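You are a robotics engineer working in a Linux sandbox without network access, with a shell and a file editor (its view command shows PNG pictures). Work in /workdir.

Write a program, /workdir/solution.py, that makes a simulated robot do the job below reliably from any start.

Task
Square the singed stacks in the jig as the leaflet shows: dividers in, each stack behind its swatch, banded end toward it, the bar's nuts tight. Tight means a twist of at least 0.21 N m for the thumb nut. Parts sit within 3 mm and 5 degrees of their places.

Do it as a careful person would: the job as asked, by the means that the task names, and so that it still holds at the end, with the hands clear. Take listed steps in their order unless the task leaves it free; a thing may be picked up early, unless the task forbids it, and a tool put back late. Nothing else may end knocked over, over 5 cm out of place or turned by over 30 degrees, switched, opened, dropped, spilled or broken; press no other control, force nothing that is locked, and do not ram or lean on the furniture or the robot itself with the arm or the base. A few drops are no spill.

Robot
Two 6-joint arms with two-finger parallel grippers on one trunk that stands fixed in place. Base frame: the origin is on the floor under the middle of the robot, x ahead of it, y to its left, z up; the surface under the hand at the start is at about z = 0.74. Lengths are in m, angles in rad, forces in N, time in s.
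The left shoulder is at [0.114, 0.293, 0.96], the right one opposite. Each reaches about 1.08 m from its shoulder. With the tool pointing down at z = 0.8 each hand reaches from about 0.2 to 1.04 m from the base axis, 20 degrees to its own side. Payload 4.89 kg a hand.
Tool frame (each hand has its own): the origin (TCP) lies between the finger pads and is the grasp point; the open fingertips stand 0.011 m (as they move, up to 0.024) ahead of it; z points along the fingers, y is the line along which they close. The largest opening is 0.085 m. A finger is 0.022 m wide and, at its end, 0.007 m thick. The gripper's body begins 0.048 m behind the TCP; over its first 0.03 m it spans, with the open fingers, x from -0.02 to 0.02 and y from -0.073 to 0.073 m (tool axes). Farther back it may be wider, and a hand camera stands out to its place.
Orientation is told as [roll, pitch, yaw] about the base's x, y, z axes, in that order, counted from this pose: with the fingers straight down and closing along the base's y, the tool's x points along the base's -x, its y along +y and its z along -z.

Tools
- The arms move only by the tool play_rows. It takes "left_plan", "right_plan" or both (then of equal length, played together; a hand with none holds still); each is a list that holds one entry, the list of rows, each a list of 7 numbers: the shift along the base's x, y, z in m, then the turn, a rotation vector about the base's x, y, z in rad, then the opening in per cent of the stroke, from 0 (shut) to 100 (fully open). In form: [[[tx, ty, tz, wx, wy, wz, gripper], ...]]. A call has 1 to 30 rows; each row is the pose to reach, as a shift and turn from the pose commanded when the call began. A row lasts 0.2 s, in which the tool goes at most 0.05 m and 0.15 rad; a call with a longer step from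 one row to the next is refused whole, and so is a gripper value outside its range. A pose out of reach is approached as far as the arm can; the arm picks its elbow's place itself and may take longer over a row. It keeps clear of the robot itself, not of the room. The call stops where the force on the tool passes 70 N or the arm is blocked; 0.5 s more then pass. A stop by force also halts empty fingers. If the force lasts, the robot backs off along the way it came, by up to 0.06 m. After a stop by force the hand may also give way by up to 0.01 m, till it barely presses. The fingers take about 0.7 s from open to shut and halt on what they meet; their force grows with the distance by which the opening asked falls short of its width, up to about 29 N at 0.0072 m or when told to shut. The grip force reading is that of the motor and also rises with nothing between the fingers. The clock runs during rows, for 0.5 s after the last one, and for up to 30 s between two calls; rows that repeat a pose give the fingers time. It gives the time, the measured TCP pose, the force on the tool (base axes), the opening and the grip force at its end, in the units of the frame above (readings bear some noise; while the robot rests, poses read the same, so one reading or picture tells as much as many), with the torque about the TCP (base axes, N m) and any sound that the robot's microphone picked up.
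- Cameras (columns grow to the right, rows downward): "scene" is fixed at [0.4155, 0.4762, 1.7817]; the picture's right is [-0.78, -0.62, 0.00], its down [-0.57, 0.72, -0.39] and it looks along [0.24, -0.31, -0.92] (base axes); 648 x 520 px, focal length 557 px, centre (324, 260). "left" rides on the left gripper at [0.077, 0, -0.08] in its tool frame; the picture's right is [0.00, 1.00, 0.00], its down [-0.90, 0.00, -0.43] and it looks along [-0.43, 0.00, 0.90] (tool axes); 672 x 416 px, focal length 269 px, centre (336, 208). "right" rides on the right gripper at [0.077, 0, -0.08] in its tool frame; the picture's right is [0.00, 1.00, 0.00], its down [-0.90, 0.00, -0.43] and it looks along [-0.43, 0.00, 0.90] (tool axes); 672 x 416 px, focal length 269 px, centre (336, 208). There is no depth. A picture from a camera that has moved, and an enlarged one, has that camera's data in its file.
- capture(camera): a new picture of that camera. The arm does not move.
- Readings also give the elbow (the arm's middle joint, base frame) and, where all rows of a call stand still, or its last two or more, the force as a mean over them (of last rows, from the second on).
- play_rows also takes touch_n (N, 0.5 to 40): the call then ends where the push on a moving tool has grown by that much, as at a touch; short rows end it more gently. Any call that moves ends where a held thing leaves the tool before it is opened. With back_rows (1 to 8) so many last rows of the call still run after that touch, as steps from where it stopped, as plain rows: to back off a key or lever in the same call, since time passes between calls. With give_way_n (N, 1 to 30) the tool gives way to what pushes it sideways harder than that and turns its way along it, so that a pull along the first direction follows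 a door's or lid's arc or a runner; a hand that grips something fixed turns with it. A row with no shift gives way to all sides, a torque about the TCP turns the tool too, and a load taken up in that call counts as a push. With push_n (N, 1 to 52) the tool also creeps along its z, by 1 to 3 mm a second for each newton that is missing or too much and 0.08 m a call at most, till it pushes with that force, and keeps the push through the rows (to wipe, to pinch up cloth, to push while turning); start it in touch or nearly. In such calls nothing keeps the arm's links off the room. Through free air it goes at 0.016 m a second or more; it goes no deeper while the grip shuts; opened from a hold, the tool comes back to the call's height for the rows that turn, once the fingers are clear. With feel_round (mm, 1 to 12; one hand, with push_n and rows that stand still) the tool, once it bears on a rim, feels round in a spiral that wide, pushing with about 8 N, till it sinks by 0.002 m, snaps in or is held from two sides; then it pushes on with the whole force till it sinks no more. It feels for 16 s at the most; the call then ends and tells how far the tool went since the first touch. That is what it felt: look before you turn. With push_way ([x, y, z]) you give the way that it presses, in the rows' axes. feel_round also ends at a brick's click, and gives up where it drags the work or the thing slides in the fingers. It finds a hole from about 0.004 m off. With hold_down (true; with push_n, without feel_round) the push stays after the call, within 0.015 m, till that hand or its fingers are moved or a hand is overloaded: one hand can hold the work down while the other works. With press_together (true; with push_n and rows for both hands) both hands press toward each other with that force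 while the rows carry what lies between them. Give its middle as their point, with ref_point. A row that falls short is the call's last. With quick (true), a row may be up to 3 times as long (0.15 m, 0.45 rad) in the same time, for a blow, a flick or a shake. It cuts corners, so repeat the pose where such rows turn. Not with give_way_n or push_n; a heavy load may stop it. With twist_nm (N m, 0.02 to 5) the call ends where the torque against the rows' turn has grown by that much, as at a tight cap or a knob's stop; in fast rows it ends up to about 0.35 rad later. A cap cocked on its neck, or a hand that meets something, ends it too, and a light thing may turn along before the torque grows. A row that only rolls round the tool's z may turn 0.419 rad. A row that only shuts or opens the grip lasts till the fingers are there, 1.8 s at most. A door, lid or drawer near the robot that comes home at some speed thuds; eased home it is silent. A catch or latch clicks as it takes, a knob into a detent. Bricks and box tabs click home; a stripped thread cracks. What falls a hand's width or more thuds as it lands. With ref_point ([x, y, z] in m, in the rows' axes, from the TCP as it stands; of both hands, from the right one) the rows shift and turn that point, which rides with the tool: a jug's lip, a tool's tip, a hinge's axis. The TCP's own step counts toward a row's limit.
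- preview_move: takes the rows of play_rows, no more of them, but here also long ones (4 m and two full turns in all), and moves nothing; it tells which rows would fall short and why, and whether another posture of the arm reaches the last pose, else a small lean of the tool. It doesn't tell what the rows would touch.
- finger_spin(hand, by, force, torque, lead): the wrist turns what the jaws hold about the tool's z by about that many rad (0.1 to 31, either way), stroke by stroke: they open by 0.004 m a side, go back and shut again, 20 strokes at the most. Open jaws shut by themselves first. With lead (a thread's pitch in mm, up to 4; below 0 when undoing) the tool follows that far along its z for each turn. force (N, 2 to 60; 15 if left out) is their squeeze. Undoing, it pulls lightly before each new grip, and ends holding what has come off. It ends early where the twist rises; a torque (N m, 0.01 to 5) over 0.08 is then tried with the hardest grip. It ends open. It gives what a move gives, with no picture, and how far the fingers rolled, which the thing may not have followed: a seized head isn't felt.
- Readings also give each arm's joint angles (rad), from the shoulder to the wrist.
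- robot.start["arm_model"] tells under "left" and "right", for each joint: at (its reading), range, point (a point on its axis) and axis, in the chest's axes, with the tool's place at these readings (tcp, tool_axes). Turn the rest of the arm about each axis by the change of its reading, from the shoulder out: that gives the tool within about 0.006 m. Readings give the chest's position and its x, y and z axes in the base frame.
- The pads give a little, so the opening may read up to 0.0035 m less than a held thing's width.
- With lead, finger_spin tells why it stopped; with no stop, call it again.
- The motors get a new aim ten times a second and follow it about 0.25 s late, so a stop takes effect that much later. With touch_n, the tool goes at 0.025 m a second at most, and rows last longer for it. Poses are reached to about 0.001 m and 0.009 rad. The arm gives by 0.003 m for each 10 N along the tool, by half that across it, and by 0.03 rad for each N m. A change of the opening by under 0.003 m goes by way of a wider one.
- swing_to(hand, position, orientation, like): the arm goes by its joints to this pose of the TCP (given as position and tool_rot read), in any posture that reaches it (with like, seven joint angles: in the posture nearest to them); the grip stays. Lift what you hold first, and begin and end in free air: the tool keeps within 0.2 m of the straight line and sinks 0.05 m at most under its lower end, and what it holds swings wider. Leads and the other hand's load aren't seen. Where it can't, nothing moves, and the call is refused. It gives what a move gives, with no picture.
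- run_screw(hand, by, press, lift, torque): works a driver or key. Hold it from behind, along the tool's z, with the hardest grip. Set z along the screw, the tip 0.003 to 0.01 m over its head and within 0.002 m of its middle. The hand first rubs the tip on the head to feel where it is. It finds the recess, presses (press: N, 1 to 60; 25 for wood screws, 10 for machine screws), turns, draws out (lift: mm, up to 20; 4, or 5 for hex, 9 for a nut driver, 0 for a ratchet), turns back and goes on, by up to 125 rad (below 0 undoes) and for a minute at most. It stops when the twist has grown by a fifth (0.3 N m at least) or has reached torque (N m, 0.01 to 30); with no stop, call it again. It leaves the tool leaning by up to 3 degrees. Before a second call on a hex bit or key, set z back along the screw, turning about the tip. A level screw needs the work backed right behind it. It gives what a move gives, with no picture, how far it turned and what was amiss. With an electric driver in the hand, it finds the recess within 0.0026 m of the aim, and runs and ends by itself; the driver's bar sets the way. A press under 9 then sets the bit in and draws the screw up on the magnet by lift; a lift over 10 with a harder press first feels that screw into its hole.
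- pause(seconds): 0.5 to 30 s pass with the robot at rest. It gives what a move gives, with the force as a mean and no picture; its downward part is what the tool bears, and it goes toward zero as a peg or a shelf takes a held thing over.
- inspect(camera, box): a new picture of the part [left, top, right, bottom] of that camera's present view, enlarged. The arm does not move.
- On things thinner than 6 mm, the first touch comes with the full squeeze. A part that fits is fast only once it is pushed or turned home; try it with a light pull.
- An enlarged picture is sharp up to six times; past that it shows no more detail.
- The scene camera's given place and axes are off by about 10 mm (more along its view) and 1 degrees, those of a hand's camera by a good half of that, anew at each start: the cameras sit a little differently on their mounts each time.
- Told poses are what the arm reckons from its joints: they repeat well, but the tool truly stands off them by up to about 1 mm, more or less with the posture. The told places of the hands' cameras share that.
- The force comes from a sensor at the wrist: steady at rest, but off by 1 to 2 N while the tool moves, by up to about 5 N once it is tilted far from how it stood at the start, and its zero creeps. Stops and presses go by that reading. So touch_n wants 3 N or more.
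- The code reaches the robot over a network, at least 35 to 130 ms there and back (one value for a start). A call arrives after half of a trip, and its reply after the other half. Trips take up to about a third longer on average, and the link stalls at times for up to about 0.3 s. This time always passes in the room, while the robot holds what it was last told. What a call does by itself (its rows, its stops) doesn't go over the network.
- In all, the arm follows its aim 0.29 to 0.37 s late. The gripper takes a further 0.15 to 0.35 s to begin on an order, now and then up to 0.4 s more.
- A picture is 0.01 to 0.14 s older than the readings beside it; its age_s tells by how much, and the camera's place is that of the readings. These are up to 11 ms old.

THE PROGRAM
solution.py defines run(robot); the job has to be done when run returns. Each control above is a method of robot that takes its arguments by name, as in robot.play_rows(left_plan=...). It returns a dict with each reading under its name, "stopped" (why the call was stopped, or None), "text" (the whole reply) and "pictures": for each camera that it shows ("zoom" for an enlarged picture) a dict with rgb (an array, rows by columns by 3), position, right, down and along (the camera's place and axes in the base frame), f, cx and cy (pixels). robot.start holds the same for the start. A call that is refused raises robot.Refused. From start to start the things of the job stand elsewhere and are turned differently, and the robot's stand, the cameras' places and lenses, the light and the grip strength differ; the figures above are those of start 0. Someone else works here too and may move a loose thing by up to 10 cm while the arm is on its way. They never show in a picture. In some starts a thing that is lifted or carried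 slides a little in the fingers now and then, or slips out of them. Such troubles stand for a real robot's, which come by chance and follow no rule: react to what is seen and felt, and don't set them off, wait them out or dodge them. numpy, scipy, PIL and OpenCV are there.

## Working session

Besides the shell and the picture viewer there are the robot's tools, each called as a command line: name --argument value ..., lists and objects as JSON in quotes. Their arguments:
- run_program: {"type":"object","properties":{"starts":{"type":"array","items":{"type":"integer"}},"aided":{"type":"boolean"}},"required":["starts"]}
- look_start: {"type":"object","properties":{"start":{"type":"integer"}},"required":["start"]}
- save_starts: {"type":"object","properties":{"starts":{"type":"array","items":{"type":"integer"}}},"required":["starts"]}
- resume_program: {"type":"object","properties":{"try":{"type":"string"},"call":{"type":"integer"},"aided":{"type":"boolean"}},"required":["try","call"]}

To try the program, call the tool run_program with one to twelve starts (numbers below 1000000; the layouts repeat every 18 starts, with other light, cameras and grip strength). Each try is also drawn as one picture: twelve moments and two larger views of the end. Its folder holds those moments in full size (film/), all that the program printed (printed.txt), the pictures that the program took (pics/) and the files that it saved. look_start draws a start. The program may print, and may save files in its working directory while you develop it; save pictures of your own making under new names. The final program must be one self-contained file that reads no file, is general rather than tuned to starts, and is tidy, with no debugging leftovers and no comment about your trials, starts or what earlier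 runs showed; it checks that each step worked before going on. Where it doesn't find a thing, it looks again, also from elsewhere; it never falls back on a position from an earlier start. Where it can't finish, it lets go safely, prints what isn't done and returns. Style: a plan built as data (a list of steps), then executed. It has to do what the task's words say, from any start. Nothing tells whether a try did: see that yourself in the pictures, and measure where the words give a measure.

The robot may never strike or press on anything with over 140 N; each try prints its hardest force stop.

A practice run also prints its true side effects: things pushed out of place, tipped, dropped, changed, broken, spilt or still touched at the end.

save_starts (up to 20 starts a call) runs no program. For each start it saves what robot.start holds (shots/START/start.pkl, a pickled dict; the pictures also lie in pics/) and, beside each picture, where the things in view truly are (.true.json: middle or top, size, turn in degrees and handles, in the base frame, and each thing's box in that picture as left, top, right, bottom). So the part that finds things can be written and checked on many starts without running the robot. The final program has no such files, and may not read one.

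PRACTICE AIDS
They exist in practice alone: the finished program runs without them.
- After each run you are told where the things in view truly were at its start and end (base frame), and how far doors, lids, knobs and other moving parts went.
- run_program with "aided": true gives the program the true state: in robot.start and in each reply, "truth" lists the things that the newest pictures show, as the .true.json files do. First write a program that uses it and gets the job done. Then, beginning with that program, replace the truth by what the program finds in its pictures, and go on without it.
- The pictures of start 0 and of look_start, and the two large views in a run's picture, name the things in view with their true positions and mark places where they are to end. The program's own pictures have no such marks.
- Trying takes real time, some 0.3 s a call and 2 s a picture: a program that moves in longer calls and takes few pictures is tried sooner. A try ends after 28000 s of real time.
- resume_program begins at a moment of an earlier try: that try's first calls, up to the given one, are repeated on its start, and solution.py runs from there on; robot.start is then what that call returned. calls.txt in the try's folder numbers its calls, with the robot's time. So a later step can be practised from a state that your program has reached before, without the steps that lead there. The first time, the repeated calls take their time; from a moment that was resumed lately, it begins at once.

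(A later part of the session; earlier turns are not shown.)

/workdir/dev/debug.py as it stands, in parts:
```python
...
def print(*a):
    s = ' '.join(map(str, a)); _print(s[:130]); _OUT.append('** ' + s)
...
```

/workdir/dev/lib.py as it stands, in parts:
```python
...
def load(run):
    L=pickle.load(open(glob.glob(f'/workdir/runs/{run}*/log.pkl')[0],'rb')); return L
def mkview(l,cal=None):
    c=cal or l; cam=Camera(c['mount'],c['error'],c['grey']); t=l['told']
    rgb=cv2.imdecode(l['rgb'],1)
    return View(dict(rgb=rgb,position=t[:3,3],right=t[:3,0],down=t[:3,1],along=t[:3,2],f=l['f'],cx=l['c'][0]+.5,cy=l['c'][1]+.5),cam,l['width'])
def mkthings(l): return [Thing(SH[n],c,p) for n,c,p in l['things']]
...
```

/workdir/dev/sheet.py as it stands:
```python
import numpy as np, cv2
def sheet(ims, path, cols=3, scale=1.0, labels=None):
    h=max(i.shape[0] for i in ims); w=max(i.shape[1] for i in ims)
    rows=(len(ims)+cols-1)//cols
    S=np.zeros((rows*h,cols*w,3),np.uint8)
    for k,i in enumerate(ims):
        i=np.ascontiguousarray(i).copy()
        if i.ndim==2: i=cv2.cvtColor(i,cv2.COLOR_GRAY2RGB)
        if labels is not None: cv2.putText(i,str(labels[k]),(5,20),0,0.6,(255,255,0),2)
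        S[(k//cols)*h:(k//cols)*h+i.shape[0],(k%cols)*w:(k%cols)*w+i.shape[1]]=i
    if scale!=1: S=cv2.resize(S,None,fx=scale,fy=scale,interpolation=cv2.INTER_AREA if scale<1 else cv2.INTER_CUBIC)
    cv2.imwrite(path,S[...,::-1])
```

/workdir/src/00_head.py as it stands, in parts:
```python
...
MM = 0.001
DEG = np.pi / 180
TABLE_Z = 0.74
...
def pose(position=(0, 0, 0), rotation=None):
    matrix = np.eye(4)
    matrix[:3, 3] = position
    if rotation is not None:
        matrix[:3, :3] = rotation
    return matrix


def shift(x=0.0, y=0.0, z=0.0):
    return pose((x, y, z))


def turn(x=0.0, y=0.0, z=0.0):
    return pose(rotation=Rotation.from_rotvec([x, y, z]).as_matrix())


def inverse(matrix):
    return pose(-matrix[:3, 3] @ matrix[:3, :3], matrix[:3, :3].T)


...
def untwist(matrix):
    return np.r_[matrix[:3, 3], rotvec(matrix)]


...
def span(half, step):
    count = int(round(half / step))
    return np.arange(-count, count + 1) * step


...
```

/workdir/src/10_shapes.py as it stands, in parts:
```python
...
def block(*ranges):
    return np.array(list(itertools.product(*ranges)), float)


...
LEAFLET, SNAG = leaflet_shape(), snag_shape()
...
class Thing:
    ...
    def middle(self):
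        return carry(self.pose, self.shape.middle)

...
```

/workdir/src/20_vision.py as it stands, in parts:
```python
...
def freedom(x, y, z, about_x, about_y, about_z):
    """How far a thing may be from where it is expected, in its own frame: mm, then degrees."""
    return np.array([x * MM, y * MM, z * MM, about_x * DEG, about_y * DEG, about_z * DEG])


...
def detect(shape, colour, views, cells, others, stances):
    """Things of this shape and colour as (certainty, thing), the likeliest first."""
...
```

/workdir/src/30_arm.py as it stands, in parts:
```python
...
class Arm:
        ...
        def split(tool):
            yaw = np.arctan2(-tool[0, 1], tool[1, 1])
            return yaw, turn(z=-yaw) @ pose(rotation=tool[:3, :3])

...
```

```bash
cd /workdir && cat src/45_route.py && sed -n 1,270p src/50_job.py
```

```text
def arch(heights):
    """The lowest heights over these that first only rise and then only fall."""
    return np.minimum(np.maximum.accumulate(heights, -1), np.maximum.accumulate(heights[..., ::-1], -1)[..., ::-1])


def underside(points, step):
    """Of the points over each square of this size, the lowest."""
    points = points[np.argsort(points[:, 2])]
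    return points[np.unique(np.floor(points[:, :2] / step), axis=0, return_index=True)[1]]


class Detour:
    """Bends a straight carry so that the load stays low, beside the studs, well over the table and well within reach."""

    WAVES = np.array([1, 2, 3, 4])

    def __init__(self, arm, start, goal, load, terrain, outline, table):
        self.arm, self.terrain, self.outline, self.table = arm, terrain, outline, table
        self.line = np.array([start] + arm.route(start, goal, 0.03))
        self.stops = np.linspace(0, len(self.line) - 1, 32).astype(int)
        self.rolls = np.array([arm.posture(tool)[1] for tool in self.line[self.stops]])
        sole = underside(carry(start, load), 16 * MM)
        sole[:, 2] = sole[:, 2].min()
        self.rim = carry(inverse(start), sole[ConvexHull(sole[:, :2], qhull_options="QJ").vertices])
        self.body = carry(inverse(start), np.vstack([sole, underside(carry(start, HAND_BODY), 35 * MM)]))

    def bent(self, bends, stops):
        """For each set of bends (waves by x, y and yaw): the tool's poses at these stops, and their yaws off the line."""
        offsets = np.sin(np.pi * np.outer(stops / stops[-1], self.WAVES)) @ bends
        tools, yaws = np.tile(self.line[stops], (len(bends), 1, 1, 1)), offsets[..., 2]
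        turns = Rotation.from_rotvec(np.outer(yaws, UP)).as_matrix().reshape(*yaws.shape, 3, 3)
        tools[..., :3, :3] = turns @ tools[..., :3, :3]
        tools[..., :2, 3] += offsets[..., :2]
        tools[:, 1:-1, 2, 3] = self.line[[0, -1], 2, 3].min()
        return tools, yaws

    def risks(self, bends):
        """For each set of bends, the way's length, weighted by the harm that a fall would do."""
        tools, yaws = self.bent(bends, self.stops)
        rises = self.terrain.shortfall(carry_each(tools.reshape(-1, 4, 4), self.body), 18).reshape(yaws.shape)
        tools[..., 2, 3] = arch(tools[..., 2, 3] + np.maximum(rises, 0))
        rims = carry_each(tools.reshape(-1, 4, 4), self.rim).reshape(*yaws.shape, -1, 3)
        falls, inside = rims[..., 2].min(2) - self.table, depth_inside(self.outline, rims).min(2)
        out = np.linalg.norm(tools[..., :2, 3] - self.arm.base[:2], axis=2)
        beyond = np.logaddexp(0, (0.6 * falls - inside) / 0.012) + np.logaddexp(0, (out + 0.4 * falls - 0.9) / 0.02)
        harms = 1 + (falls / 0.06) ** 2 + 15 * (falls > 0.155) + 4 * beyond
        turns = np.linalg.norm(np.diff(tools[..., :3, :3], axis=1), axis=(2, 3))
        lengths = np.hypot(np.linalg.norm(np.diff(tools[..., :3, 3], axis=1), axis=2), 0.1 * turns)
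        awkward = out > max(*out[0, [0, -1]], 0.86) + 5 * MM
        awkward |= np.abs(self.rolls + yaws) > max(*np.abs(self.rolls), 2.5) + 0.01
        return (lengths * (harms[:, 1:] + harms[:, :-1])).sum(1) * (1 + awkward.sum(1))

    def best_bends(self):
        random, kept = np.random.default_rng(0), np.zeros((1, len(self.WAVES), 3))
        for spread, tries, keep in ((1, 1500, 30), (0.4, 30, 15), (0.25, 40, 8), (0.15, 50, 4), (0.1, 80, 2), (0.05, 100, 1)):
            steps = random.normal(size=(tries, *kept.shape)) * spread * np.outer(1 / self.WAVES, [0.08, 0.08, 0.9])
            steps[0] = 0
            bends = (kept + steps).reshape(-1, *kept.shape[1:])
            risks = in_batches(self.risks, bends)
            winners = np.arange(tries) if len(kept) == 1 else risks.reshape(tries, -1).argmin(0) * len(kept) + np.arange(len(kept))
            kept = bends[winners[np.argsort(risks[winners])[:keep]]]
        return kept

    def route(self):
        """Tool poses about a centimetre apart along the best way found, or along the line if the arm cannot follow that."""
        best = self.best_bends()
        for bends in (best, 0 * best):
            tools = self.bent(bends, np.arange(len(self.line)))[0][0]
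            steps = [np.hypot(np.linalg.norm(b[:2, 3] - a[:2, 3]) / 0.009, np.linalg.norm(rotvec(b @ inverse(a))) / 0.055)
                     for a, b in chain(tools)]
            route = [*tools[np.unique(np.floor(np.cumsum([0, *steps])), return_index=True)[1]], tools[-1]]
            if all(self.arm.reaches(tool, -0.01) for tool in route):
                break
        return route


# --------------------------------------------------------------------- job

PARTS = [(DIVIDER, "red")] * 3 + [(STACK, colour) for colour in ("blue", "brown", "black", "grey")] \
    + [(NUT, "brass")] * 2 + [(BAR, "steel")]
SURE = 0.56
LOOK_Z = 1.06
PARKED = shift(0.34, -0.38, 1.15) @ POINTING_DOWN
# Distance and bearing (degrees) from the shoulder.
LOOKOUTS = [(0.52, -5), (0.76, 5), (0.74, -22), (0.58, -52), (0.55, -32)]
MORE_LOOKOUTS = [(0.66, -58), (0.4, -40), (0.66, -38), (0.79, -8), (0.65, 22)]
# Yaw, pitch and roll in degrees.
SIDES = [(-135, 10, 0), (-80, -20, 0), (-45, 25, 0), (0, 0, 22), (45, -15, 0), (120, 15, 0)]
# How far over its seat a thing meets the first thing that guides it in.
MOUTHS = {DIVIDER: (WALL - FLOOR) * MM, STACK: DIVIDER.high[2], BAR: (STUD_TIP - SHOULDER) * MM,
          NUT: (STUD_TIP - SHOULDER) * MM - BAR.high[2]}
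# Where to aim in one try after another: mm across and along the seat.
AIMS = {DIVIDER: [(0, 0), (0, 0), (1, 0), (-1, 0)], STACK: [(0, 0), (0, 0), (1.5, 0), (-1.5, 0)], NUT: [(0, 0)] * 3,
        BAR: [(0, 0), (0, 0), (0, 2.5), (0, -2.5), (0, 5), (0, -5)]}
THREAD_PITCH_MM, TIGHT_NM = 1.25, 0.3


class Job:
    """What is known of the table, and the steps of the work."""

    def __init__(self, robot):
        self.robot = robot
        self.arm, self.idle = Arm(robot, "left"), Arm(robot, "right")
        self.camera = Camera(inverse(self.arm.pose) @ camera_pose(robot.start["pictures"]["left"]))
        self.mounts, self.first_pictures = [], {}
        self.things, self.snags, self.bays = [], [], {}
        self.jig = self.outline = self.ground = None
        self.move = self.held = self.in_hand = self.origin = None

    @property
    def table(self):
        return self.jig.pose[2, 3]

    @property
    def parts(self):
        return [thing for thing in self.things if thing.shape in MOUTHS]

    def obstacles(self, *left_out):
        """The things, with some more room in front of the leaflet."""
        guards = [replace(thing, pose=thing.pose @ shift(side, -25 * MM)) for thing in self.things if thing.shape is LEAFLET
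                  for side in (-15 * MM, 15 * MM)]
        return without(self.things, *left_out) + guards

    # ---- moving and looking

    def clear_heights(self, route):
        """For each tool pose, the TCP's height at which the arm and its load clear everything.

        A load is carried low. The empty hand keeps above any standing part, wherever that may be.
        """
        if not self.things:
            return np.full(len(route), LOOK_Z)
        terrain = Terrain(self.obstacles(self.held), self.table + (GUIDES if self.held else BOARD + STACK.high[2]))
        body = hand_points(*(5 * round(opening / 0.005) for opening in (self.arm.width, max(self.arm.opening, 0.015))))
        if self.held:
            body = np.vstack([body, carry(self.in_hand, self.held.shape.skin)])
        joints = [(self.arm.posture(tool)[2][:, None] + JOINT_BALL).reshape(-1, 3) for tool in route]
        return np.array([tool[2, 3] + terrain.shortfall(np.vstack([carry(tool, body), balls]), 14)
                         for tool, balls in zip(route, joints)])

    def travel(self, goal):
        """Goes straight up, across over whatever stands between, and straight down to a tool pose."""
        start, pace = self.arm.pose, 2 if self.held else 4
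        if self.held and np.linalg.norm((goal - start)[:2, 3]) > 0.04:
            terrain, load = Terrain(self.obstacles(self.held), self.table + GUIDES), carry(self.in_hand, self.held.shape.skin)
            route = Detour(self.arm, start, goal, load, terrain, self.outline, self.table).route()
        else:
            route = [start] + self.arm.route(start, goal, 0.21)
        heights = arch(np.maximum(maximum_filter1d(self.clear_heights(route), 2 * pace + 1), [tool[2, 3] for tool in route]))
        steps = np.arange(len(route))
        heights = (heights - 24 * MM / pace * np.abs(steps[:, None] - steps)).max(1)
        across = [self.arm.within_reach(raised(route[step], heights[step])) for step in [*steps[:-1:pace], -1]]
        self.arm.follow(self.arm.route(start, across[0], pace / 4) + across + self.arm.route(across[-1], goal, pace / 4))

    def look(self, zoom=1.0):
        if zoom == 1:
            picture = self.robot.capture(camera="left")["pictures"]["left"]
        else:
            centre = np.array([self.robot.start["pictures"]["left"][name] for name in ("cx", "cy")])
            box = np.r_[centre - centre / zoom, centre + centre / zoom].round().astype(int).tolist()
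            picture = self.robot.inspect(camera="left", box=box)["pictures"]["zoom"]
        return View(picture, self.camera, self.arm.width)

    def look_at(self, target, yaw, pitch=10 * DEG, roll=0.0, height=LOOK_Z, zoom=1.0):
        """Takes a picture centred on a point, leaning outward as far as the arm's reach asks."""
        outward = unit(np.cross(target - self.arm.base, UP))
        for lean in np.arange(0, 60, 5) * DEG:
            tool = turn(*(outward * lean)) @ turn(z=yaw) @ turn(x=roll) @ turn(y=pitch) @ POINTING_DOWN
            _, _, sightline, eye = (tool @ self.camera.mount)[:3].T
            tool[:3, 3] = target - eye + sightline * (height + eye[2] - target[2]) / min(sightline[2], -0.3)
            if self.arm.reaches(tool, 0.02):
                self.travel(tool)
                break
        return self.look(zoom)

    def look_closely(self, thing):
        """Views of a thing from three sides."""
        bearing = np.arctan2(*(thing.middle - self.arm.base)[1::-1])
        return [self.look_at(thing.middle, bearing + side, pitch, zoom=1.5) for side, pitch in ((-1.6, 0), (0, 0.2), (1.6, 0))]

    def look_round(self, lookouts):
        views = []
        for distance, bearing in lookouts:
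            self.travel(shift(*self.arm.base[:2], 1.15) @ turn(z=bearing * DEG) @ shift(x=distance) @ POINTING_DOWN)
            view = self.look()
            view.earlier = self.first_pictures.get((distance, bearing))
            self.first_pictures.setdefault((distance, bearing), view.rgb)
            self.mounts.append(untwist(inverse(self.camera.mount) @ inverse(self.arm.pose) @ view.told))
            views.append(view)
        return views

    def cells(self, centre=None, radius=1.1):
        """Places on the table to search: round a centre, or all within the arm's reach."""
        cells = block(span(radius, 7 * MM), span(radius, 7 * MM))
        cells = cells[np.linalg.norm(cells, axis=1) < radius] + (self.arm.base if centre is None else centre)[:2]
        return cells[cells[:, 0] > 0.2]

    # ---- finding things at the start

    def survey(self):
        """Clears the idle arm away, finds the jig, calibrates the camera on it, and finds the parts."""
        if self.outline:
            return
        self.things, self.mounts, self.camera.error = [], [], pose()
        self.idle.move(raised(self.idle.pose, PARKED[2, 3]))
        self.idle.move(PARKED)
        views = self.look_round(LOOKOUTS)
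        self.camera.mount = self.camera.mount @ twist(np.mean(self.mounts, 0))
        self.camera.grey = grey_of(views)
        close_views = self.find_jig(views) or self.find_jig(self.look_round(MORE_LOOKOUTS))
        if not close_views:
            raise Setback("the jig is not to be seen")
        self.read_swatches(close_views)
        missing = self.find_parts(PARTS + [(LEAFLET, "white")], views, self.cells(self.jig.middle, 0.56))
        if missing:
            missing = self.find_parts(missing, views + self.look_round(MORE_LOOKOUTS), self.cells())
        for shape, colour in missing:
            if shape is not LEAFLET:
                raise Setback(f"a {colour} {shape.name} is not to be seen")
        self.outline = ConvexHull(np.vstack([thing.corners for thing in self.things])[:, :2])

    def find_jig(self, views):
        """Finds the jig and calibrates the camera on it. Returns the close views taken, if that worked."""
        stances = [shift(z=TABLE_Z + rise) for rise in span(15 * MM, 15 * MM)]
        guesses = [(sight(Thing(JIG, "wooden", place @ turn(z=angle)), view, 15 * MM), view) for view in views
                   for place in search(JIG, "wooden", [view], self.cells(), stances, 1) for angle in (0, np.pi)]
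        if not guesses:
            return None
        (jig, _), _ = max(guesses, key=lambda guess: guess[0][1] * len(guess[1].visible_edges(guess[0][0], [])[0]))
        target = np.r_[jig.pose[:2, 3], TABLE_Z + 0.04]
        close_views = [self.look_at(target, *np.multiply(side, DEG), zoom=1.5) for side in SIDES]
        results = []
        for angle in (0, np.pi):
            self.camera.error = pose()
            guess = Thing(JIG, "wooden", shift(*target[:2], TABLE_Z) @ turn(z=heading(jig.pose) + angle))
            results.append((np.median(calibrate(guess, close_views + views)), guess, self.camera.error))
        share, self.jig, self.camera.error = max(results, key=lambda result: result[0])
        if share < 0.6:
            self.camera.error = pose()
            return None
        self.things.append(self.jig)
        return close_views

    def read_swatches(self, views):
        """Tells from the swatches' colours which stack belongs in which bay."""
        def match(colour, bay):
            spots = carry(self.jig.pose, block(bay + span(9, 3), [-97], [WALL + 0.2]) * MM)
            marks = [view.likeness(colour)[rows[shown], columns[shown]] for view in views
                     for rows, columns, shown in [view.lookup(view.project(spots))]]
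            return np.concatenate(marks).mean()

        colours = [colour for shape, colour in PARTS if shape is STACK]
        matches = {(colour, bay): match(colour, bay) for colour in colours for bay in BAYS}
        order = max(itertools.permutations(colours), key=lambda order: sum(matches[pair] for pair in zip(order, BAYS)))
        self.bays = dict(zip(order, BAYS))

    def find_parts(self, wanted, views, cells):
        """Adds the wanted things that the views show; returns those that they do not."""
        missing, candidates = [], {}
        for shape, colour in wanted:
            if (shape, colour) not in candidates:
                stances = [shift(z=self.table + rise) for rise in (0, BOARD)[:1 + (shape is not LEAFLET)]]
                candidates[shape, colour] = detect(shape, colour, views, cells, self.things, stances)
            found = [thing for sureness, thing in candidates[shape, colour] if sureness > (0.3 if shape is LEAFLET else SURE)
                     and thing not in self.things and not overlaps(thing, self.things)]
            self.things += found[:1]
            missing += [] if found else [(shape, colour)]
        return missing

    # ---- finding things again after a setback

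    def take_stock(self):
        """Looks over the whole table and finds whatever is not where it was."""
        def doubtful(thing):
            handled = self.move is not None and thing is self.move.thing
            return handled or certainty(thing, views, self.things) < (SURE if thing.seat is None else SURE / 2)

        views = self.look_round(LOOKOUTS)
        views += self.follow_jig(views)
        lost = sorted(filter(doubtful, self.parts), key=lambda thing: thing.seat is not None)
        for lookouts, radius in (([], 0.3), (MORE_LOOKOUTS, 0.7)):
            views += self.look_round(lookouts if lost else [])
            for thing in list(lost):
                others = [other for other in without(self.things, thing) if other not in lost or other.seat is not None]
                if not doubtful(thing) or self.find_again(thing, views, others, radius):
                    lost.remove(thing)
        for thing in lost:
            if thing.seat is None:
                raise GiveUp(f"the {thing} is not to be found on the table")
        self.ground = Ground(views, self.things, self.outline, self.table)

    def follow_jig(self, views):
        """Finds where the jig and all that is seated in it are now. Returns the close views taken."""
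        jig, before = self.jig, self.jig.pose
        finds = [(certainty(jig, views, self.things), jig)]
        if finds[0][0] < SURE:
            finds += [find for find in detect(JIG, jig.colour, views, self.cells(jig.middle, 0.16), [], [shift(z=self.table)])
                      if abs(heading(inverse(before) @ find[1].pose)) < 1]
        copy = Thing(JIG, jig.colour, max(finds, key=lambda find: find[0])[1].pose)
        close_views = self.look_closely(copy)
        for _ in range(2):
            for thing in [jig] + [part for part in self.parts if part.seat is not None]:
                thing.pose = copy.pose @ inverse(before) @ thing.pose
            before = copy.pose
            fit(copy, close_views, without(self.things, jig))
        return close_views

    def find_again(self, thing, views, known, radius):
        """Hunts for a thing, and notes whether it is in a seat. Tells whether it was found."""
        finds = Hunt(thing, views, known, self.table).run(self.cells(thing.middle, radius), thing.pose)
        if not finds:
            return False
        guess, close_views = finds[0][1], self.look_closely(finds[0][1])
        finds = Hunt(guess, close_views, known, self.table).run(self.cells(guess.middle, 0.12), guess.pose)
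        if not finds or finds[0][0] < SURE:
            return False
        thing.pose, was_seated, thing.seat = finds[0][1].pose, thing.seat is not None, None
        for seat in self.seats(thing):
            distance, angle = self.misfit(thing, seat)
            if distance < 4.5 * MM and angle < 4 * DEG and (was_seated or thing.shape is not NUT and self.sits(thing, seat, close_views)):
                thing.seat = seat
        return True

    # ---- seats

    def seats(self, thing):
        """The free poses, in the jig's frame, in which a thing may end."""
        if thing.shape is STACK:
            return [shift(self.bays[thing.colour] * MM, 0, FLOOR * MM)]
        if thing.shape is BAR:
            return [shift(0, STUDS[0][1] * MM, SHOULDER * MM) @ turn(z=side * np.pi / 2) for side in (-1, 1)]
        if thing.shape is DIVIDER:
            seats = [shift(x * MM, 0, FLOOR * MM) @ turn(z=angle) for x in SLOTS for angle in (0, np.pi)]
        else:
            seats = [shift(x * MM, y * MM, SHOULDER * MM + BAR.high[2]) @ turn(z=angle * DEG)
                     for x, y in STUDS for angle in range(0, 360, 30)]
        taken = [other.seat[:3, 3] for other in self.parts if other.shape is thing.shape and other.seat is not None]
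        return [seat for seat in seats if not any(np.allclose(seat[:3, 3], place) for place in taken)]

    def misfit(self, thing, seat):
        """How far a thing is from a seat, in m and in rad."""
        error = inverse(self.jig.pose @ seat) @ thing.pose
        angle = np.arccos(min(error[2, 2], 1)) if thing.shape is NUT else np.linalg.norm(rotvec(error))
        return np.linalg.norm(carry(error, thing.shape.middle) - thing.shape.middle), angle

    def sits(self, thing, seat, views):
```

```bash
cd /workdir && sed -n 270,540p src/50_job.py; cat dev/debug.py dev/c.py build.sh
```

```text
    def sits(self, thing, seat, views):
        """Measures whether a thing sits in a seat."""
        thing.pose = self.jig.pose @ seat
        starts = thing.pose @ nudges(y=span(5 * MM, 5 * MM), z=[0, 5 * MM])
        share = best_fit(thing, views, self.things, starts, freedom(3, 10, 3, 1.5, 1, 1))
        distance, angle = self.misfit(thing, seat)
        return share > SURE and distance < 2.8 * MM and angle < 3 * DEG

    def check_seat(self, thing, seat):
        """Looks from two heights whether a thing sits in its seat."""
        yaw = np.arctan2(-self.arm.pose[0, 1], self.arm.pose[1, 1])
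        views = [self.look(), self.look_at(thing.middle, yaw, height=1.02)]
        self.refit(self.jig, views, STANDING)
        if not self.sits(thing, seat, views):
            raise Setback(f"the {thing} does not sit as it should")
        thing.seat = seat

    # ---- planning

    def planner(self, thing, *left_out):
        return Planner(self.arm, thing, self.obstacles(thing, *left_out) + self.snags, self.table, self.ground)

    def plan(self, thing, seats):
        """The next move toward seating a thing: its own, or that of a loose thing that is in its way."""
        seats, core = self.jig.pose @ np.array(seats), carry(thing.pose, thing.shape.core)
        loose = [other for other in without(self.parts, thing) if other.seat is None]
        loose.sort(key=lambda other: other.shape.solids.distance(carry(inverse(other.pose), core)).min())
        for other in loose:
            if Terrain([other]).shortfall(core, 0) > 0 and (move := self.planner(other).move_aside()):
                return move
        if move := self.planner(thing).first_move(thing.pose, seats):
            return move
        if self.snags:
            self.snags = []
            return self.plan(thing, inverse(self.jig.pose) @ seats)
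        for count in (1, 2, 3):
            for blockers in itertools.combinations(loose[:3], count):
                if self.planner(thing, *blockers).first_move(thing.pose, seats):
                    for other in blockers:
                        if move := self.planner(other).move_aside():
                            return move
        raise Setback(f"there is no room to take the {thing}")

    # ---- taking and setting down

    def refit(self, thing, views, leeway):
        """Refits a thing that should be where it was. Tells whether the views show it there."""
        known = thing.pose
        if fit(thing, views, self.things, leeway) * tint(thing, views, self.things) > SURE:
            return True
        thing.pose = known
        return False

    def grasp(self, move):
        """Looks at a thing from close by and shuts the fingers on it. Returns False if the look calls for a new plan."""
        self.move, thing, believed = move, move.thing, move.thing.pose
        tool, opening = believed @ move.grasp.hold, move.grasp.width + PLAY_TO_TAKE
        if upright(believed):
            self.arm.opening = self.arm.STROKE
            hover = raised(tool, max(*self.clear_heights([tool]), thing.corners[:, 2].max() + 0.06))
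        else:
            self.arm.opening = opening
            hover = tool @ shift(z=-STAND_OFF)
        self.travel(hover)
        view, way = self.look(), tool[:3, 3] - hover[:3, 3]
        if not self.refit(thing, [view], STANDING if upright(believed) else freedom(2, 2, 2, 1, 1, 1)):
            raise Setback(f"the {thing} is not where it was")
        if thing.distance_from(believed) > 4 * MM:
            return False
        hover, self.arm.opening = shift(*-way) @ thing.pose @ move.grasp.hold, opening
        self.arm.move(hover, start=view.tool)
        self.arm.grip(opening)
        if self.arm.feel(unit(way), [(np.linalg.norm(way), 5 * MM)], touch=6):
            tips = [shift(0, side * (opening / 2 + 4 * MM), finger_reach(opening)) for side in (-1, 1)]
            self.snags += [Thing(SNAG, "", self.arm.pose @ tip) for tip in tips]
            self.arm.move(hover, stride=0.5)
            raise Setback(f"the fingers met something on their way to the {thing}")
        self.arm.grip(0)
        self.held, self.in_hand, self.origin, self.snags = thing, inverse(move.grasp.hold), thing.pose, []
        if not self.holds():
            self.let_go()
            raise Setback(f"the fingers did not close on the {thing} as they should")
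        return True

    def holds(self):
        return self.held is not None and -5 * MM < self.arm.width - self.move.grasp.width < 3 * MM

    def check_grip(self):
        if not self.holds():
            raise Setback(f"the {self.held} has slipped from the fingers")

    def lift(self):
        low = self.arm.pose
        if self.arm.feel(UP, [(35 * MM, 5 * MM)], touch=12) and self.holds():
            self.arm.move(low, stride=0.1)
            self.let_go()
            raise Setback(f"the {self.move.thing} is caught on something")
        self.check_grip()

    def see_load(self):
        """Measures in one picture how the load sits in the fingers. Returns that view."""
        self.check_grip()
        view, thing, axes = self.look(), self.held, inverse(self.in_hand)
        thing.pose = expected = view.tool @ self.in_hand
        skew = 0.3 if abs(axes[0, 1]) > 0.9 or thing.shape is NUT else 2
        leeway = freedom(5, 1, 5, skew, 0.3 if thing.shape is NUT else 3, skew)
        share = fit(thing, [view], self.things, leeway, radii=(1.6, 0.9, 0.6), axes=axes)
        for least, step, count in ((0.8, 6, 1), (0.6, 4, 8)):
            if share < least:
                steps = span(count * step, step)
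                starts = view.tool @ nudges(x=steps * MM, z=steps * MM, about_y=steps * 0.85 * DEG) @ self.in_hand
                if count > 1:
                    starts = starts[np.argsort(-rate(thing, starts, view, view.visible_edges(thing, self.things), 4 * MM))[:12]]
                thing.pose = expected
                share = best_fit(thing, [view], self.things, starts, freedom(15, 1, 15, skew, 10, skew), axes)
        if share < 0.45:
            raise Setback(f"the {thing} is not seen in the fingers")
        self.in_hand = inverse(view.tool) @ thing.pose
        return view

    def line_up(self, goal, rise):
        """Brings the load to rest straight over a goal. Returns the last view of it."""
        over = shift(z=rise) @ goal
        self.travel(over @ inverse(self.in_hand))
        for _ in range(4):
            view = self.see_load()
            miss, tool = self.held.distance_from(over), over @ inverse(self.in_hand)
            grasp = replace(self.move.grasp, hold=inverse(self.in_hand))
            if miss > 10 * MM and self.planner(self.held).room_cost(goal, grasp, 0) == np.inf:
                raise Setback(f"the {self.held} has slid too far in the fingers")
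            self.arm.move(tool, start=view.tool, stride=0.3)
            if miss < 2 * MM:
                return view
        raise Setback(f"the {self.held} keeps sliding in the fingers")

    def height_over(self, goal):
        return (self.arm.pose @ self.in_hand)[2, 3] - goal[2, 3]

    def let_go(self):
        """Opens the fingers a little, draws them clear and opens them fully."""
        thing, had = self.held, self.holds()
        self.arm.grip(max(self.arm.width, self.move.grasp.width if had else 0) + PLAY_TO_LEAVE)
        if thing:
            thing.pose, self.held = self.arm.pose @ self.in_hand, None
        if had and not upright(thing.pose):
            self.arm.move(self.arm.within_reach(self.arm.pose @ shift(z=-STAND_OFF)), stride=0.15)
        here = self.arm.pose
        self.arm.move(self.arm.within_reach(raised(here, max(*self.clear_heights([here]), here[2, 3] + 0.03))), stride=0.4)
        self.arm.grip(self.arm.STROKE)

    def set_down(self, goal):
        """Stands the load on whatever is to bear it at the goal, and lets go."""
        self.line_up(goal, 25 * MM)
        landed = self.arm.feel(-UP, [(20 * MM, 4 * MM), (10 * MM, 0.7 * MM)], touch=4)
        self.check_grip()
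        if not landed or self.height_over(goal) > 5 * MM:
            raise Setback(f"the {self.held} finds no footing")
        self.let_go()

    def insert(self, goal):
        """Lowers the load into its seat, or a nut onto the start of its thread."""
        shape, mouth = self.held.shape, MOUTHS[self.held.shape]
        for offset in AIMS[shape]:
            view = self.line_up(goal @ shift(*np.multiply(offset, MM)), mouth + (5 if shape is NUT else 8) * MM)
            if support(self.jig, [view], self.things) < 0.4:
                raise Setback("the jig is not where it was")
            home = mouth - 3 * MM if shape is NUT else 2.5 * MM
            if shape is NUT:
                self.arm.feel(-UP, [(mouth + 2 * MM, 0.7 * MM)], touch=4)
                if self.holds() and self.height_over(goal) > home:
                    self.arm.play([[0] * 6] * 2, push_n=8, feel_round=3)
            else:
                self.arm.feel(-UP, [(16 * MM, 2 * MM), (mouth - 11 * MM, 5 * MM), (6 * MM, 1 * MM)], touch=7)
            self.check_grip()
            if self.height_over(goal) < home:
                return
        raise Setback(f"the {self.held} does not go into its place")

    def tighten(self):
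        """Runs the held nut down its stud until the twist has risen to the torque asked for."""
        nut, self.held = self.held, None
        for _ in range(6):
            stopped = self.arm.call("finger_spin", hand="left", by=31, lead=THREAD_PITCH_MM, torque=TIGHT_NM)
            nut.pose = self.arm.pose @ self.in_hand
            if stopped and "torque" in stopped:
                return
        raise Setback(f"the {nut} does not come tight")

    # ---- the steps of the plan

    def carry_out(self, move, on_stud):
        thing, seat = move.thing, inverse(self.jig.pose) @ move.goal
        if not self.grasp(move):
            return
        if not on_stud:
            self.lift()
            (self.insert if move.final else self.set_down)(move.goal)
        if move.final:
            if thing.shape is NUT:
                self.tighten()
            self.let_go()
            self.check_seat(thing, seat)
        elif fit_freely(thing, self.look_closely(thing), self.things) < SURE:
            raise Setback(f"the {thing} did not stay where it was put")

    def fit_parts(self, shape, colour):
        """Seats every part of a kind: first one that has been handled already, else the farthest."""
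        for _ in range(20):
            waiting = [thing for thing in self.parts if (thing.shape, thing.colour) == (shape, colour) and thing.seat is None]
            if not waiting:
                return
            thing = max(waiting, key=lambda thing: np.linalg.norm(thing.middle - self.arm.base) + (self.move is not None and thing is self.move.thing))
            studs = [seat for seat in self.seats(thing) for offset in [(inverse(self.jig.pose @ seat) @ thing.pose)[:3, 3]]
                     if shape is NUT and np.hypot(*offset[:2]) < 4 * MM and -4 * MM < offset[2] < MOUTHS[NUT] - 3 * MM]
            move = self.plan(thing, studs or self.seats(thing))
            self.carry_out(move, bool(studs) and move.final)
        raise GiveUp(f"the {colour} {shape.name} does not get to its place")

    def stand_clear(self):
        """Sets any load down, where it was taken or else where it is, and lifts the open hand away."""
        self.arm.grip(self.arm.opening)
        if self.holds():
            with contextlib.suppress(Setback, self.robot.Refused):
                self.set_down(self.origin)
        if self.held and self.arm.width > 5 * MM:
            self.arm.feel(-UP, [(max(self.height_over(shift(z=self.table)), 0) + 0.05, 5 * MM)], touch=4)
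        self.let_go()
        self.arm.move(self.arm.within_reach(raised(self.arm.pose, LOOK_Z)))

    def recover(self):
        self.stand_clear()
        if self.outline:
            self.take_stock()


PLAN = [
    ("look over the table", Job.survey),
    ("dividers into their slots", Job.fit_parts, DIVIDER, "red"),
    ("blue stack behind its swatch", Job.fit_parts, STACK, "blue"),
    ("black stack behind its swatch", Job.fit_parts, STACK, "black"),
    ("brown stack behind its swatch", Job.fit_parts, STACK, "brown"),
    ("grey stack behind its swatch", Job.fit_parts, STACK, "grey"),
    ("clamp bar onto the studs", Job.fit_parts, BAR, "steel"),
    ("thumb nuts tight", Job.fit_parts, NUT, "brass"),
    ("hands clear", Job.stand_clear),
]
ATTEMPTS = 16


def run(robot):
    """Works through the plan. After a setback it takes stock and starts over; steps that still hold pass at once."""
    job, left = Job(robot), PLAN
    for attempt in range(ATTEMPTS):
        try:
            if attempt:
                job.recover()
            left = PLAN
            while left:
                _, step, *arguments = left[0]
                step(job, *arguments)
                left = left[1:]
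            print("All steps are done.")
            return
        except (Setback, GiveUp, robot.Refused) as trouble:
            print(f"{left[0][0]}: {trouble}")
            if isinstance(trouble, GiveUp):
                break
    with contextlib.suppress(Setback, robot.Refused):
        job.stand_clear()
    print("Not done: " + "; ".join(name for name, *_ in left[:-1]))


# ---- debug hooks
import time as _time, pickle as _pickle, traceback as _tb, resource as _res
np.set_printoptions(precision=1, suppress=True, linewidth=200)
_LOG = []; _J = [None]; _N = [0]; _OUT = []; _STATES = {}; _RESUME = None; CHAOS = None
_print = print
def print(*a):
    s = ' '.join(map(str, a)); _print(s[:130]); _OUT.append('** ' + s)
def _p(*a): _OUT.append(' '.join(map(str, a)))
def _six(m): return untwist(m) / freedom(1, 1, 1, 1, 1, 1)
def _wrap(owner, name, after):
    f = getattr(owner, name)
    def g(*a, **k):
        r = f(*a, **k); after(r, *a, **k); return r
    setattr(owner, name, g)
def _call(r, arm, control, **k):
    q = arm.reply; opts = {a: b for a, b in k.items() if 'plan' not in a}
    n = [len(b[0]) for a, b in k.items() if 'plan' in a]
    _p(f'   [{_N[0]}] t={q["t"]:.0f} {control[:4]} {arm.side[0]} {n} {opts or ""} p={arm.pose[:3, 3] * 1e3} w={arm.width * 1e3:.1f} F={np.array(arm.reading("ft_force"))} T={np.array(arm.reading("ft_torque")) * 100} {r or ""}',
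       {a: b for a, b in q.items() if not a.startswith(('left_', 'right_', 'chest', 'left joints', 'right joints')) and a not in ('t', 'text', 'stopped', 'pictures', 'arm_model', 'truth')} or '')
    _N[0] += 1
_wrap(Arm, 'call', _call)
def _look(v, job, zoom=1):
    _LOG.append(dict(rgb=cv2.imencode('.png', v.rgb)[1], told=v.told, f=v.focal, c=v.centre, width=job.arm.width, mount=job.camera.mount, error=job.camera.error, grey=job.camera.grey,
                     things=[(t.shape.name, t.colour, t.pose) for t in job.things], held=job.held and job.things.index(job.held), in_hand=job.in_hand))
    v.n = len(_LOG) - 1; _p(f'   [{_N[0]}] pic {v.n}'); _N[0] += 1
_wrap(Job, 'look', _look)
_depth = [0]
_fit = fit
def fit(thing, views, others, *a, **k):
    p = thing.pose; r = _fit(thing, views, others, *a, **k)
    if not _depth[0]: _p(f'  fit {thing} v{[v.n for v in views]} sup={r:.2f} tint={tint(thing, views, others):.2f} d={_six(inverse(p) @ thing.pose)}')
    return r
def _quiet(name, after, owner=None):
    f = getattr(owner, name) if owner else globals()[name]
    def g(*a, **k):
        _depth[0] += 1; t = _time.process_time()
        try: r = f(*a, **k)
        finally: _depth[0] -= 1
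        if after and not _depth[0]: _p(f'  {name} {_time.process_time() - t:.1f}s', after(r, *a, **k))
        return r
    if owner: setattr(owner, name, g)
    else: globals()[name] = g
def _where(t, p=None):
    p = t.pose if p is None else p
    return f'{carry(p, t.shape.middle) * 1e3}up{(p[2, :3] * 100).round()}'.replace('.', ' ', 0)
_quiet('detect', lambda r, sh, c, *a: f'{c} {sh.name} ' + ' '.join(f'{q:.2f}{t.middle * 1e3}{heading(t.pose) / DEG:.0f}' for q, t in r[:4]))
_quiet('calibrate', lambda r, j, v: f'{r * 100} err={_six(v[0].camera.error)} jig={j.pose[:3, 3] * 1e3} {heading(j.pose) / DEG:.1f}')
_quiet('sight', None)
_quiet('best_fit', lambda r, t, v, o, *a: f'{t} v{[x.n for x in v]} sup={r:.2f} crisp={crispness(t, v, o):.2f}')
_quiet('run', lambda r, h, *a: f'HUNT {h.thing} v{[x.n for x in h.views]} ' + ' '.join(f'{q:.2f}{_where(t)}' for q, t in r[:3]), Hunt)
_quiet('fit_freely', lambda r, t, v, o: f'{t} {r:.2f} {_where(t)}')
def _mv(m, job, *a):
    g = m.grasp; tip = carry(g.hold, [0, 0, finger_reach(g.width)])
    lean = [np.arccos(-(p @ g.hold)[2, 2]) / DEG for p in (m.thing.pose, m.goal)]
    return f'MOVE {m.thing} c={m.cost:.1f} w={g.width * 1e3:.0f} tip={(tip * 1e3).round()} lean={lean[0]:.0f}>{lean[1]:.0f} ' + ('seat' if m.final else 'park' + _where(m.thing, m.goal))
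_quiet('plan', _mv, Job)
_wrap(Job, 'sits', lambda r, job, thing, seat, v: _p(f'  misfit {thing} {_six(inverse(job.jig.pose @ seat) @ thing.pose)}'))
_wrap(Job, 'see_load', lambda r, job, *a: _p(f'  load slid {_six(job.in_hand @ job.move.grasp.hold)} jigsup={support(job.jig, [r], job.things):.2f}'))
_wrap(Job, 'read_swatches', lambda r, job, v: _p(job.bays))
_wrap(Job, 'take_stock', lambda r, job: _p('  stock', ' '.join(f'{t.colour[:3]}{"*" if t.seat is not None else ""}' for t in job.parts)))
_cert = certainty
def certainty(t, v, o):
    r = _cert(t, v, o)
    if not _depth[0] and r < 0.66: _p(f'  doubt {t} {r:.2f}')
    return r
_init = Job.__init__
def _i(self, robot):
    _J[0] = self; _init(self, robot)
    if _RESUME: _restore(self, _pickle.loads(_RESUME))
Job.__init__ = _i
_SH = {s.name: s for s in (JIG, DIVIDER, STACK, BAR, NUT, LEAFLET, SNAG)}
def _save(job, kind):
    m = job.move
    _STATES[_N[0]] = dict(kind=kind, calls=_N[0], cam=(job.camera.mount, job.camera.error, job.camera.grey), bays=job.bays, opening=job.arm.opening,
        things=[(t.shape.name, t.colour, t.pose, t.seat) for t in job.things], snags=[t.pose for t in job.snags], outline=job.outline.points,
        ground=job.ground and vars(job.ground), move=m and (job.things.index(m.thing), vars(m.grasp), m.goal, m.cost, m.final), held=job.held is not None,
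        in_hand=job.in_hand, origin=job.origin, pics=len(_LOG), arm=job.arm.pose)
    _STATES['first'] = {k: cv2.imencode('.jpg', v, [1, 80])[1] for k, v in job.first_pictures.items()} if len(job.first_pictures) != len(_STATES.get('first', ())) else _STATES['first']
    _p(f'== {kind} at call {_N[0]}')
def _restore(job, S):
    job.camera.mount, job.camera.error, job.camera.grey = S['cam']; job.bays = S['bays']; job.arm.opening = S['opening']
    job.things = [Thing(_SH[n], c, p, s) for n, c, p, s in S['things']]; job.jig = job.things[0]; _N[0] = S['calls']
    job.snags = [Thing(SNAG, '', p) for p in S['snags']]; job.outline = ConvexHull(S['outline'])
    job.first_pictures = {k: cv2.imdecode(v, 1) for k, v in S['first'].items()}
    if S['ground']: job.ground = Ground.__new__(Ground); vars(job.ground).update(S['ground'])
    if S['move']: i, g, *rest = S['move']; job.move = Move(job.things[i], Grasp(**g), *rest)
    job.held = job.move.thing if S['held'] else None; job.in_hand = S['in_hand']; job.origin = S['origin']; _KIND[0] = S['kind']
_KIND = [None]
def _before(name, kind):
    f = getattr(Job, name)
    def g(job, *a):
        if job.outline and not _depth[0]: _save(job, kind)
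        return f(job, *a)
    setattr(Job, name, g)
_before('plan', 'plan'); _before('recover', 'recover')
def _first(job):
    if _KIND[0] == 'recover': _KIND[0] = None; raise Setback('resumed')
    Job.survey(job)
PLAN[0] = (PLAN[0][0], _first)
_quiet('route', lambda r, d: f'n={len(r)}', Detour)
_follow = Arm.follow
_RNG = [None]; _DROPPED = set()
def _chaos_follow(arm, route, start=None):
    job = _J[0]
    if CHAOS and job.held and job.move.final and len(route) > 14 and job.held not in _DROPPED and job.held.shape.name in CHAOS[0]:
        if _RNG[0] is None: _RNG[0] = np.random.default_rng(int(abs(job.jig.pose[0, 3]) * 1e7) + CHAOS[2])
        _DROPPED.add(job.held)
        if _RNG[0].random() < CHAOS[1]:
            k = int(_RNG[0].integers(2, len(route) - 1)); _p(f'** CHAOS {job.held} row {k}/{len(route)}')
            if k > 24: _follow(arm, route[:k - 20], start); route = route[k - 20:]; k = 20; start = None
            here = arm.pose; pc = min(100, (arm.width + 0.008) / arm.STROKE * 100)
            rows = [[*map(float, t[:3, 3] - here[:3, 3]), *map(float, rotvec(t @ inverse(here))), 0.0 if i < k - 2 else pc] for i, t in enumerate(route[:k + 4])]
            arm.call('play_rows', left_plan=[rows]); arm.grip(0)
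            raise Setback('chaos drop')
    _follow(arm, route, start)
Arm.follow = _chaos_follow
_run = run
def run(robot):
    try: _run(robot)
    except Exception: _p('** ' + _tb.format_exc()[-900:]); _print(_tb.format_exc()[-500:])
    finally:
        _p('rss', _res.getrusage(0).ru_maxrss // 1024, 'cpu', int(_time.process_time()))
        open('log.txt', 'w').write('\n'.join(_OUT) + '\n')
        _pickle.dump(_LOG, open('log.pkl', 'wb')); _pickle.dump(_STATES, open('states.pkl', 'wb'))
CHAOS=(('divider','stack','bar','nut'),0.5,0)
#!/bin/sh
cd /workdir
if [ "$1" = final ]; then cat src/[0-9]*.py > solution.py; else cat src/[0-9]*.py dev/debug.py $1 > solution.py; fi
python3 -c "import ast;ast.parse(open('solution.py').read())" && wc -l solution.py
```

```bash
cd /workdir && cat dev/lib.py dev/t11.py dev/t13.py dev/brief.py; ls runs | tail -30
```

```text
import glob, pickle, time, sys, json
for _f in sorted(glob.glob('/workdir/src/[0-9]*.py')): exec(compile(open(_f).read(), _f, 'exec'))
from sheet import sheet
np.set_printoptions(precision=2, suppress=True, linewidth=170)
KIND={'squaring jig':(JIG,'wooden'),'divider':(DIVIDER,'red'),'clamp bar':(BAR,'steel'),'thumb nut':(NUT,'brass')}
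for _c in('black','blue','grey','brown'): KIND[_c+' lining stack']=(STACK,_c)
def true_things(T):
    out=[]
    for t in T:
        if t['name'] in KIND:
            sh,c=KIND[t['name']]
            out.append(Thing(sh,c,shift(*t['centre'][:2],t['centre'][2]-t['size'][2]/2)@turn(z=(t['yaw']+(90 if sh is BAR else 0))*DEG)))
    return out
def overlay(view,things,gain=1.0):
    im=np.clip(view.rgb*gain,0,255).astype(np.uint8)
    for t in things:
        p,_=view.visible_edges(t,things)
        for u in view.project(carry(t.pose,p)): im[int(round(u[1])),int(round(u[0]))]=(0,255,0)
    return im
SH={s.name:s for s in (JIG,DIVIDER,STACK,BAR,NUT,LEAFLET)}
def load(run):
    L=pickle.load(open(glob.glob(f'/workdir/runs/{run}*/log.pkl')[0],'rb')); return L
def mkview(l,cal=None):
    c=cal or l; cam=Camera(c['mount'],c['error'],c['grey']); t=l['told']
    rgb=cv2.imdecode(l['rgb'],1)
    return View(dict(rgb=rgb,position=t[:3,3],right=t[:3,0],down=t[:3,1],along=t[:3,2],f=l['f'],cx=l['c'][0]+.5,cy=l['c'][1]+.5),cam,l['width'])
def mkthings(l): return [Thing(SH[n],c,p) for n,c,p in l['things']]
class Fake:
    class Refused(Exception): pass
def job_at(run,call):
    A=pickle.load(open(glob.glob(f'/workdir/runs/{run}*/states.pkl')[0],'rb')); S=A[call]
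    r=Fake(); r.start=pickle.load(open(f'/workdir/shots/{int(run.split("start")[1])%18}/start.pkl','rb')); job=Job(r)
    sh=dict(SH,snag=SNAG)
    job.camera.mount,job.camera.error,job.camera.grey=S['cam']; job.bays=S['bays']
    job.things=[Thing(sh[n],c,p,s) for n,c,p,s in S['things']]; job.jig=job.things[0]; job.outline=ConvexHull(S['outline'])
    if S['ground']: job.ground=Ground.__new__(Ground); vars(job.ground).update(S['ground'])
    return job
def topview(job,extra=(),paths=(),centre=None,scale=1.0,size=(900,620)):
    c=job.jig.middle if centre is None else centre; Rm=turn(z=135*DEG)[:2,:2]
    px=lambda p:np.int32(((np.asarray(p)[...,:2]-c[:2])@Rm.T*(1,-1))*1000*scale+np.array(size)/2)
    im=np.full((size[1],size[0],3),235,np.uint8)
    col=dict(red=(200,40,40),blue=(40,60,200),brown=(130,80,40),black=(20,20,20),grey=(130,130,130),steel=(120,160,170),brass=(220,180,0),wooden=(200,160,100),white=(255,255,255))
    cv2.polylines(im,[px(job.outline.points[job.outline.vertices])],True,(0,160,0))
    for t in job.things:
        for cl in t.shape.solids.clouds:
            h=cv2.convexHull(px(carry(t.pose,cl))); cv2.fillConvexPoly(im,h,col.get(t.colour,(255,0,255))); cv2.polylines(im,[h],True,(0,0,0))
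    for pts,colour in extra: cv2.polylines(im,[cv2.convexHull(px(pts))],True,colour)
    for pts,colour in paths:
        for u in px(pts): cv2.circle(im,tuple(map(int,u)),1,colour,-1)
    return im
from lib import *
for f in sorted(glob.glob('/workdir/runs/01[67]*/log.pkl')):
    s=int(f.split('start')[1].split('/')[0]); L=pickle.load(open(f,'rb')); lf=[p for n,c,p in L[-1]['things'] if n=='leaflet']
    tr=[t for g in glob.glob(f'../shots/{s%18}/pics/*.true.json') for t in json.load(open(g))['things'] if t['name']=='squaring leaflet']
    if lf and tr: t=tr[0]; print(s,untwist(inverse(shift(*t['centre'][:2],TABLE_Z)@turn(z=t['yaw']*DEG))@lf[0])/freedom(1,1,1,1,1,1),t['size'])
    else: print(s,len(lf),len(tr))
from lib import *
ims=[]
for run,p,ids in (('018_start24',(0.947,-0.05,-144),(2,4,5)),('018_start31',(0.851,-0.076,-137),(2,3,6))):
    L=load(run)
    for i in ids:
        v=mkview(L[i],L[-1]); t=Thing(LEAFLET,'white',shift(*p[:2],TABLE_Z)@turn(z=p[2]*DEG)); ims.append(overlay(v,[t]))
sheet(ims,'/workdir/tmp/a.png',cols=3,scale=0.9)
import sys,re,glob
full='-a' in sys.argv
for d in [a for a in sys.argv[1:] if a[0]!='-']:
  for f in sorted(glob.glob(f'/workdir/runs/{d}*/log.txt')):
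    print('#####',f.split('/')[-2]); L=open(f).read().split('\n'); rows=[]; out=''
    sq=lambda s:re.sub(r'\s+',' ',s).replace('[ ','[').replace(' ]',']').replace('. ',' ').replace('.]',']').strip()
    for i,l in enumerate(L):
        if l.startswith('== '): rows.append(out); out=l.split()[1][0]+l.split()[-1]+' '
        elif 'MOVE' in l: out+=sq(l[l.index('MOVE')+5:])+' '
        elif 'HUNT' in l: out+='\n    H '+sq(re.sub(r'v\[(\d+).*?(\d+)\]',r'v\1-\2',l[l.index('HUNT')+5:]))[:125]
        elif 'doubt' in l or 'fit_freely' in l: out+=' ?'+sq(l)[5:]
        elif 'load slid' in l: out+='|'+re.sub(r'.*sup=(\S+) .*',r'\1',L[i-1])+('B' if 'best_fit' in L[i-1] else '')+(sq(l[l.index('['):l.index(']')+1]) if max(abs(float(x)) for x in l[l.index('[')+1:l.index(']')].split())>2.5 else '')+' '
        elif 'misfit' in l: out+='=> '+sq(l[l.index('['):])+' '
        elif l.startswith('**') or l.startswith('rss'): out+=' '+l[:110]
    rows.append(out)
    print('\n'.join(r for r in rows if r and (full or '**' in r or r[0]=='r' or 'park' in r)))
013_start3
014_start18
014_start19
014_start20
014_start22
014_start23
014_start24
015_start22
016_start25
016_start26
016_start27
016_start28
016_start29
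016_start30
016_start31
016_start32
016_start33
016_start34
016_start35
016_start39
017_start0
017_start3
017_start4
017_start7
018_start19
018_start23
018_start24
018_start30
018_start31
018_start32
```

View /workdir/start0/pics/000_scene.png

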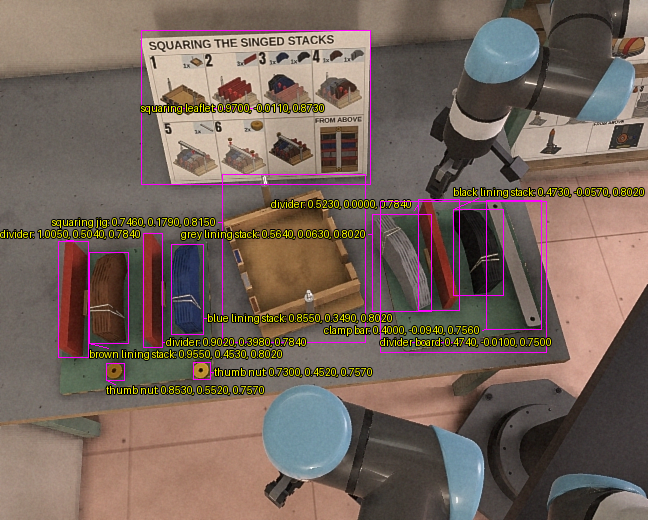

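```bash
cd /workdir/dev && cat > t14.py <<'E'
from lib import *
for f in sorted(glob.glob('/workdir/runs/01[678]*/log.pkl')):
    s=int(f.split('start')[1].split('/')[0]); L=pickle.load(open(f,'rb'))
    tr=[t for g in glob.glob(f'../shots/{s%18}/pics/*.true.json') for t in json.load(open(g))['things'] if t['name']=='squaring leaflet'][0]
    T=shift(*tr['centre'][:2],TABLE_Z)@turn(z=tr['yaw']*DEG)
    k=next((i for i,l in enumerate(L) if len(l['things'])>5),None)
    if k is None or len(L[0]['things']): continue
    V=[mkview(l,L[k]) for l in L[:11]]; th=[t for t in mkthings(L[k]) if t.shape is not LEAFLET]; jig=th[0]
    cells=block(span(.45,7*MM),span(.45,7*MM)); cells=cells[np.linalg.norm(cells,axis=1)<.45]+jig.middle[:2]
    out=f'{s} jig>{(inverse(T)@jig.pose)[:2,3]*1e3} '
    for vs in (V,):
        t0=time.time(); F=detect(LEAFLET,'white',vs,cells,th,[shift(z=jig.pose[2,3])])
        F=[(q,t) for q,t in F if (inverse(t.pose)@jig.pose)[1,3]<-0.1]
        out+=f'{time.time()-t0:.0f}s '+' '.join(f'{q:.2f}{(untwist(inverse(T)@t.pose)/freedom(1,1,1,1,1,1)).round(1)}' for q,t in F[:2])
    print(out,flush=True)
E
timeout 560 python3 t14.py
```

```text
Traceback (most recent call last):
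  File "/workdir/dev/t14.py", line 4, in <module>
    tr=[t for g in glob.glob(f'../shots/{s%18}/pics/*.true.json') for t in json.load(open(g))['things'] if t['name']=='squaring leaflet'][0]
       ~~~~~~~~~~~~~~~~~~~~~~~~~~~~~~~~~~~~~~~~~~~~~~~~~~~~~~~~~~~~~~~~~~~~~~~~~~~~~~~~~~~~~~~~~~~~~~~~~~~~~~~~~~~~~~~~~~~~~~~~~~~~~~~~~~^^^
IndexError: list index out of range
```

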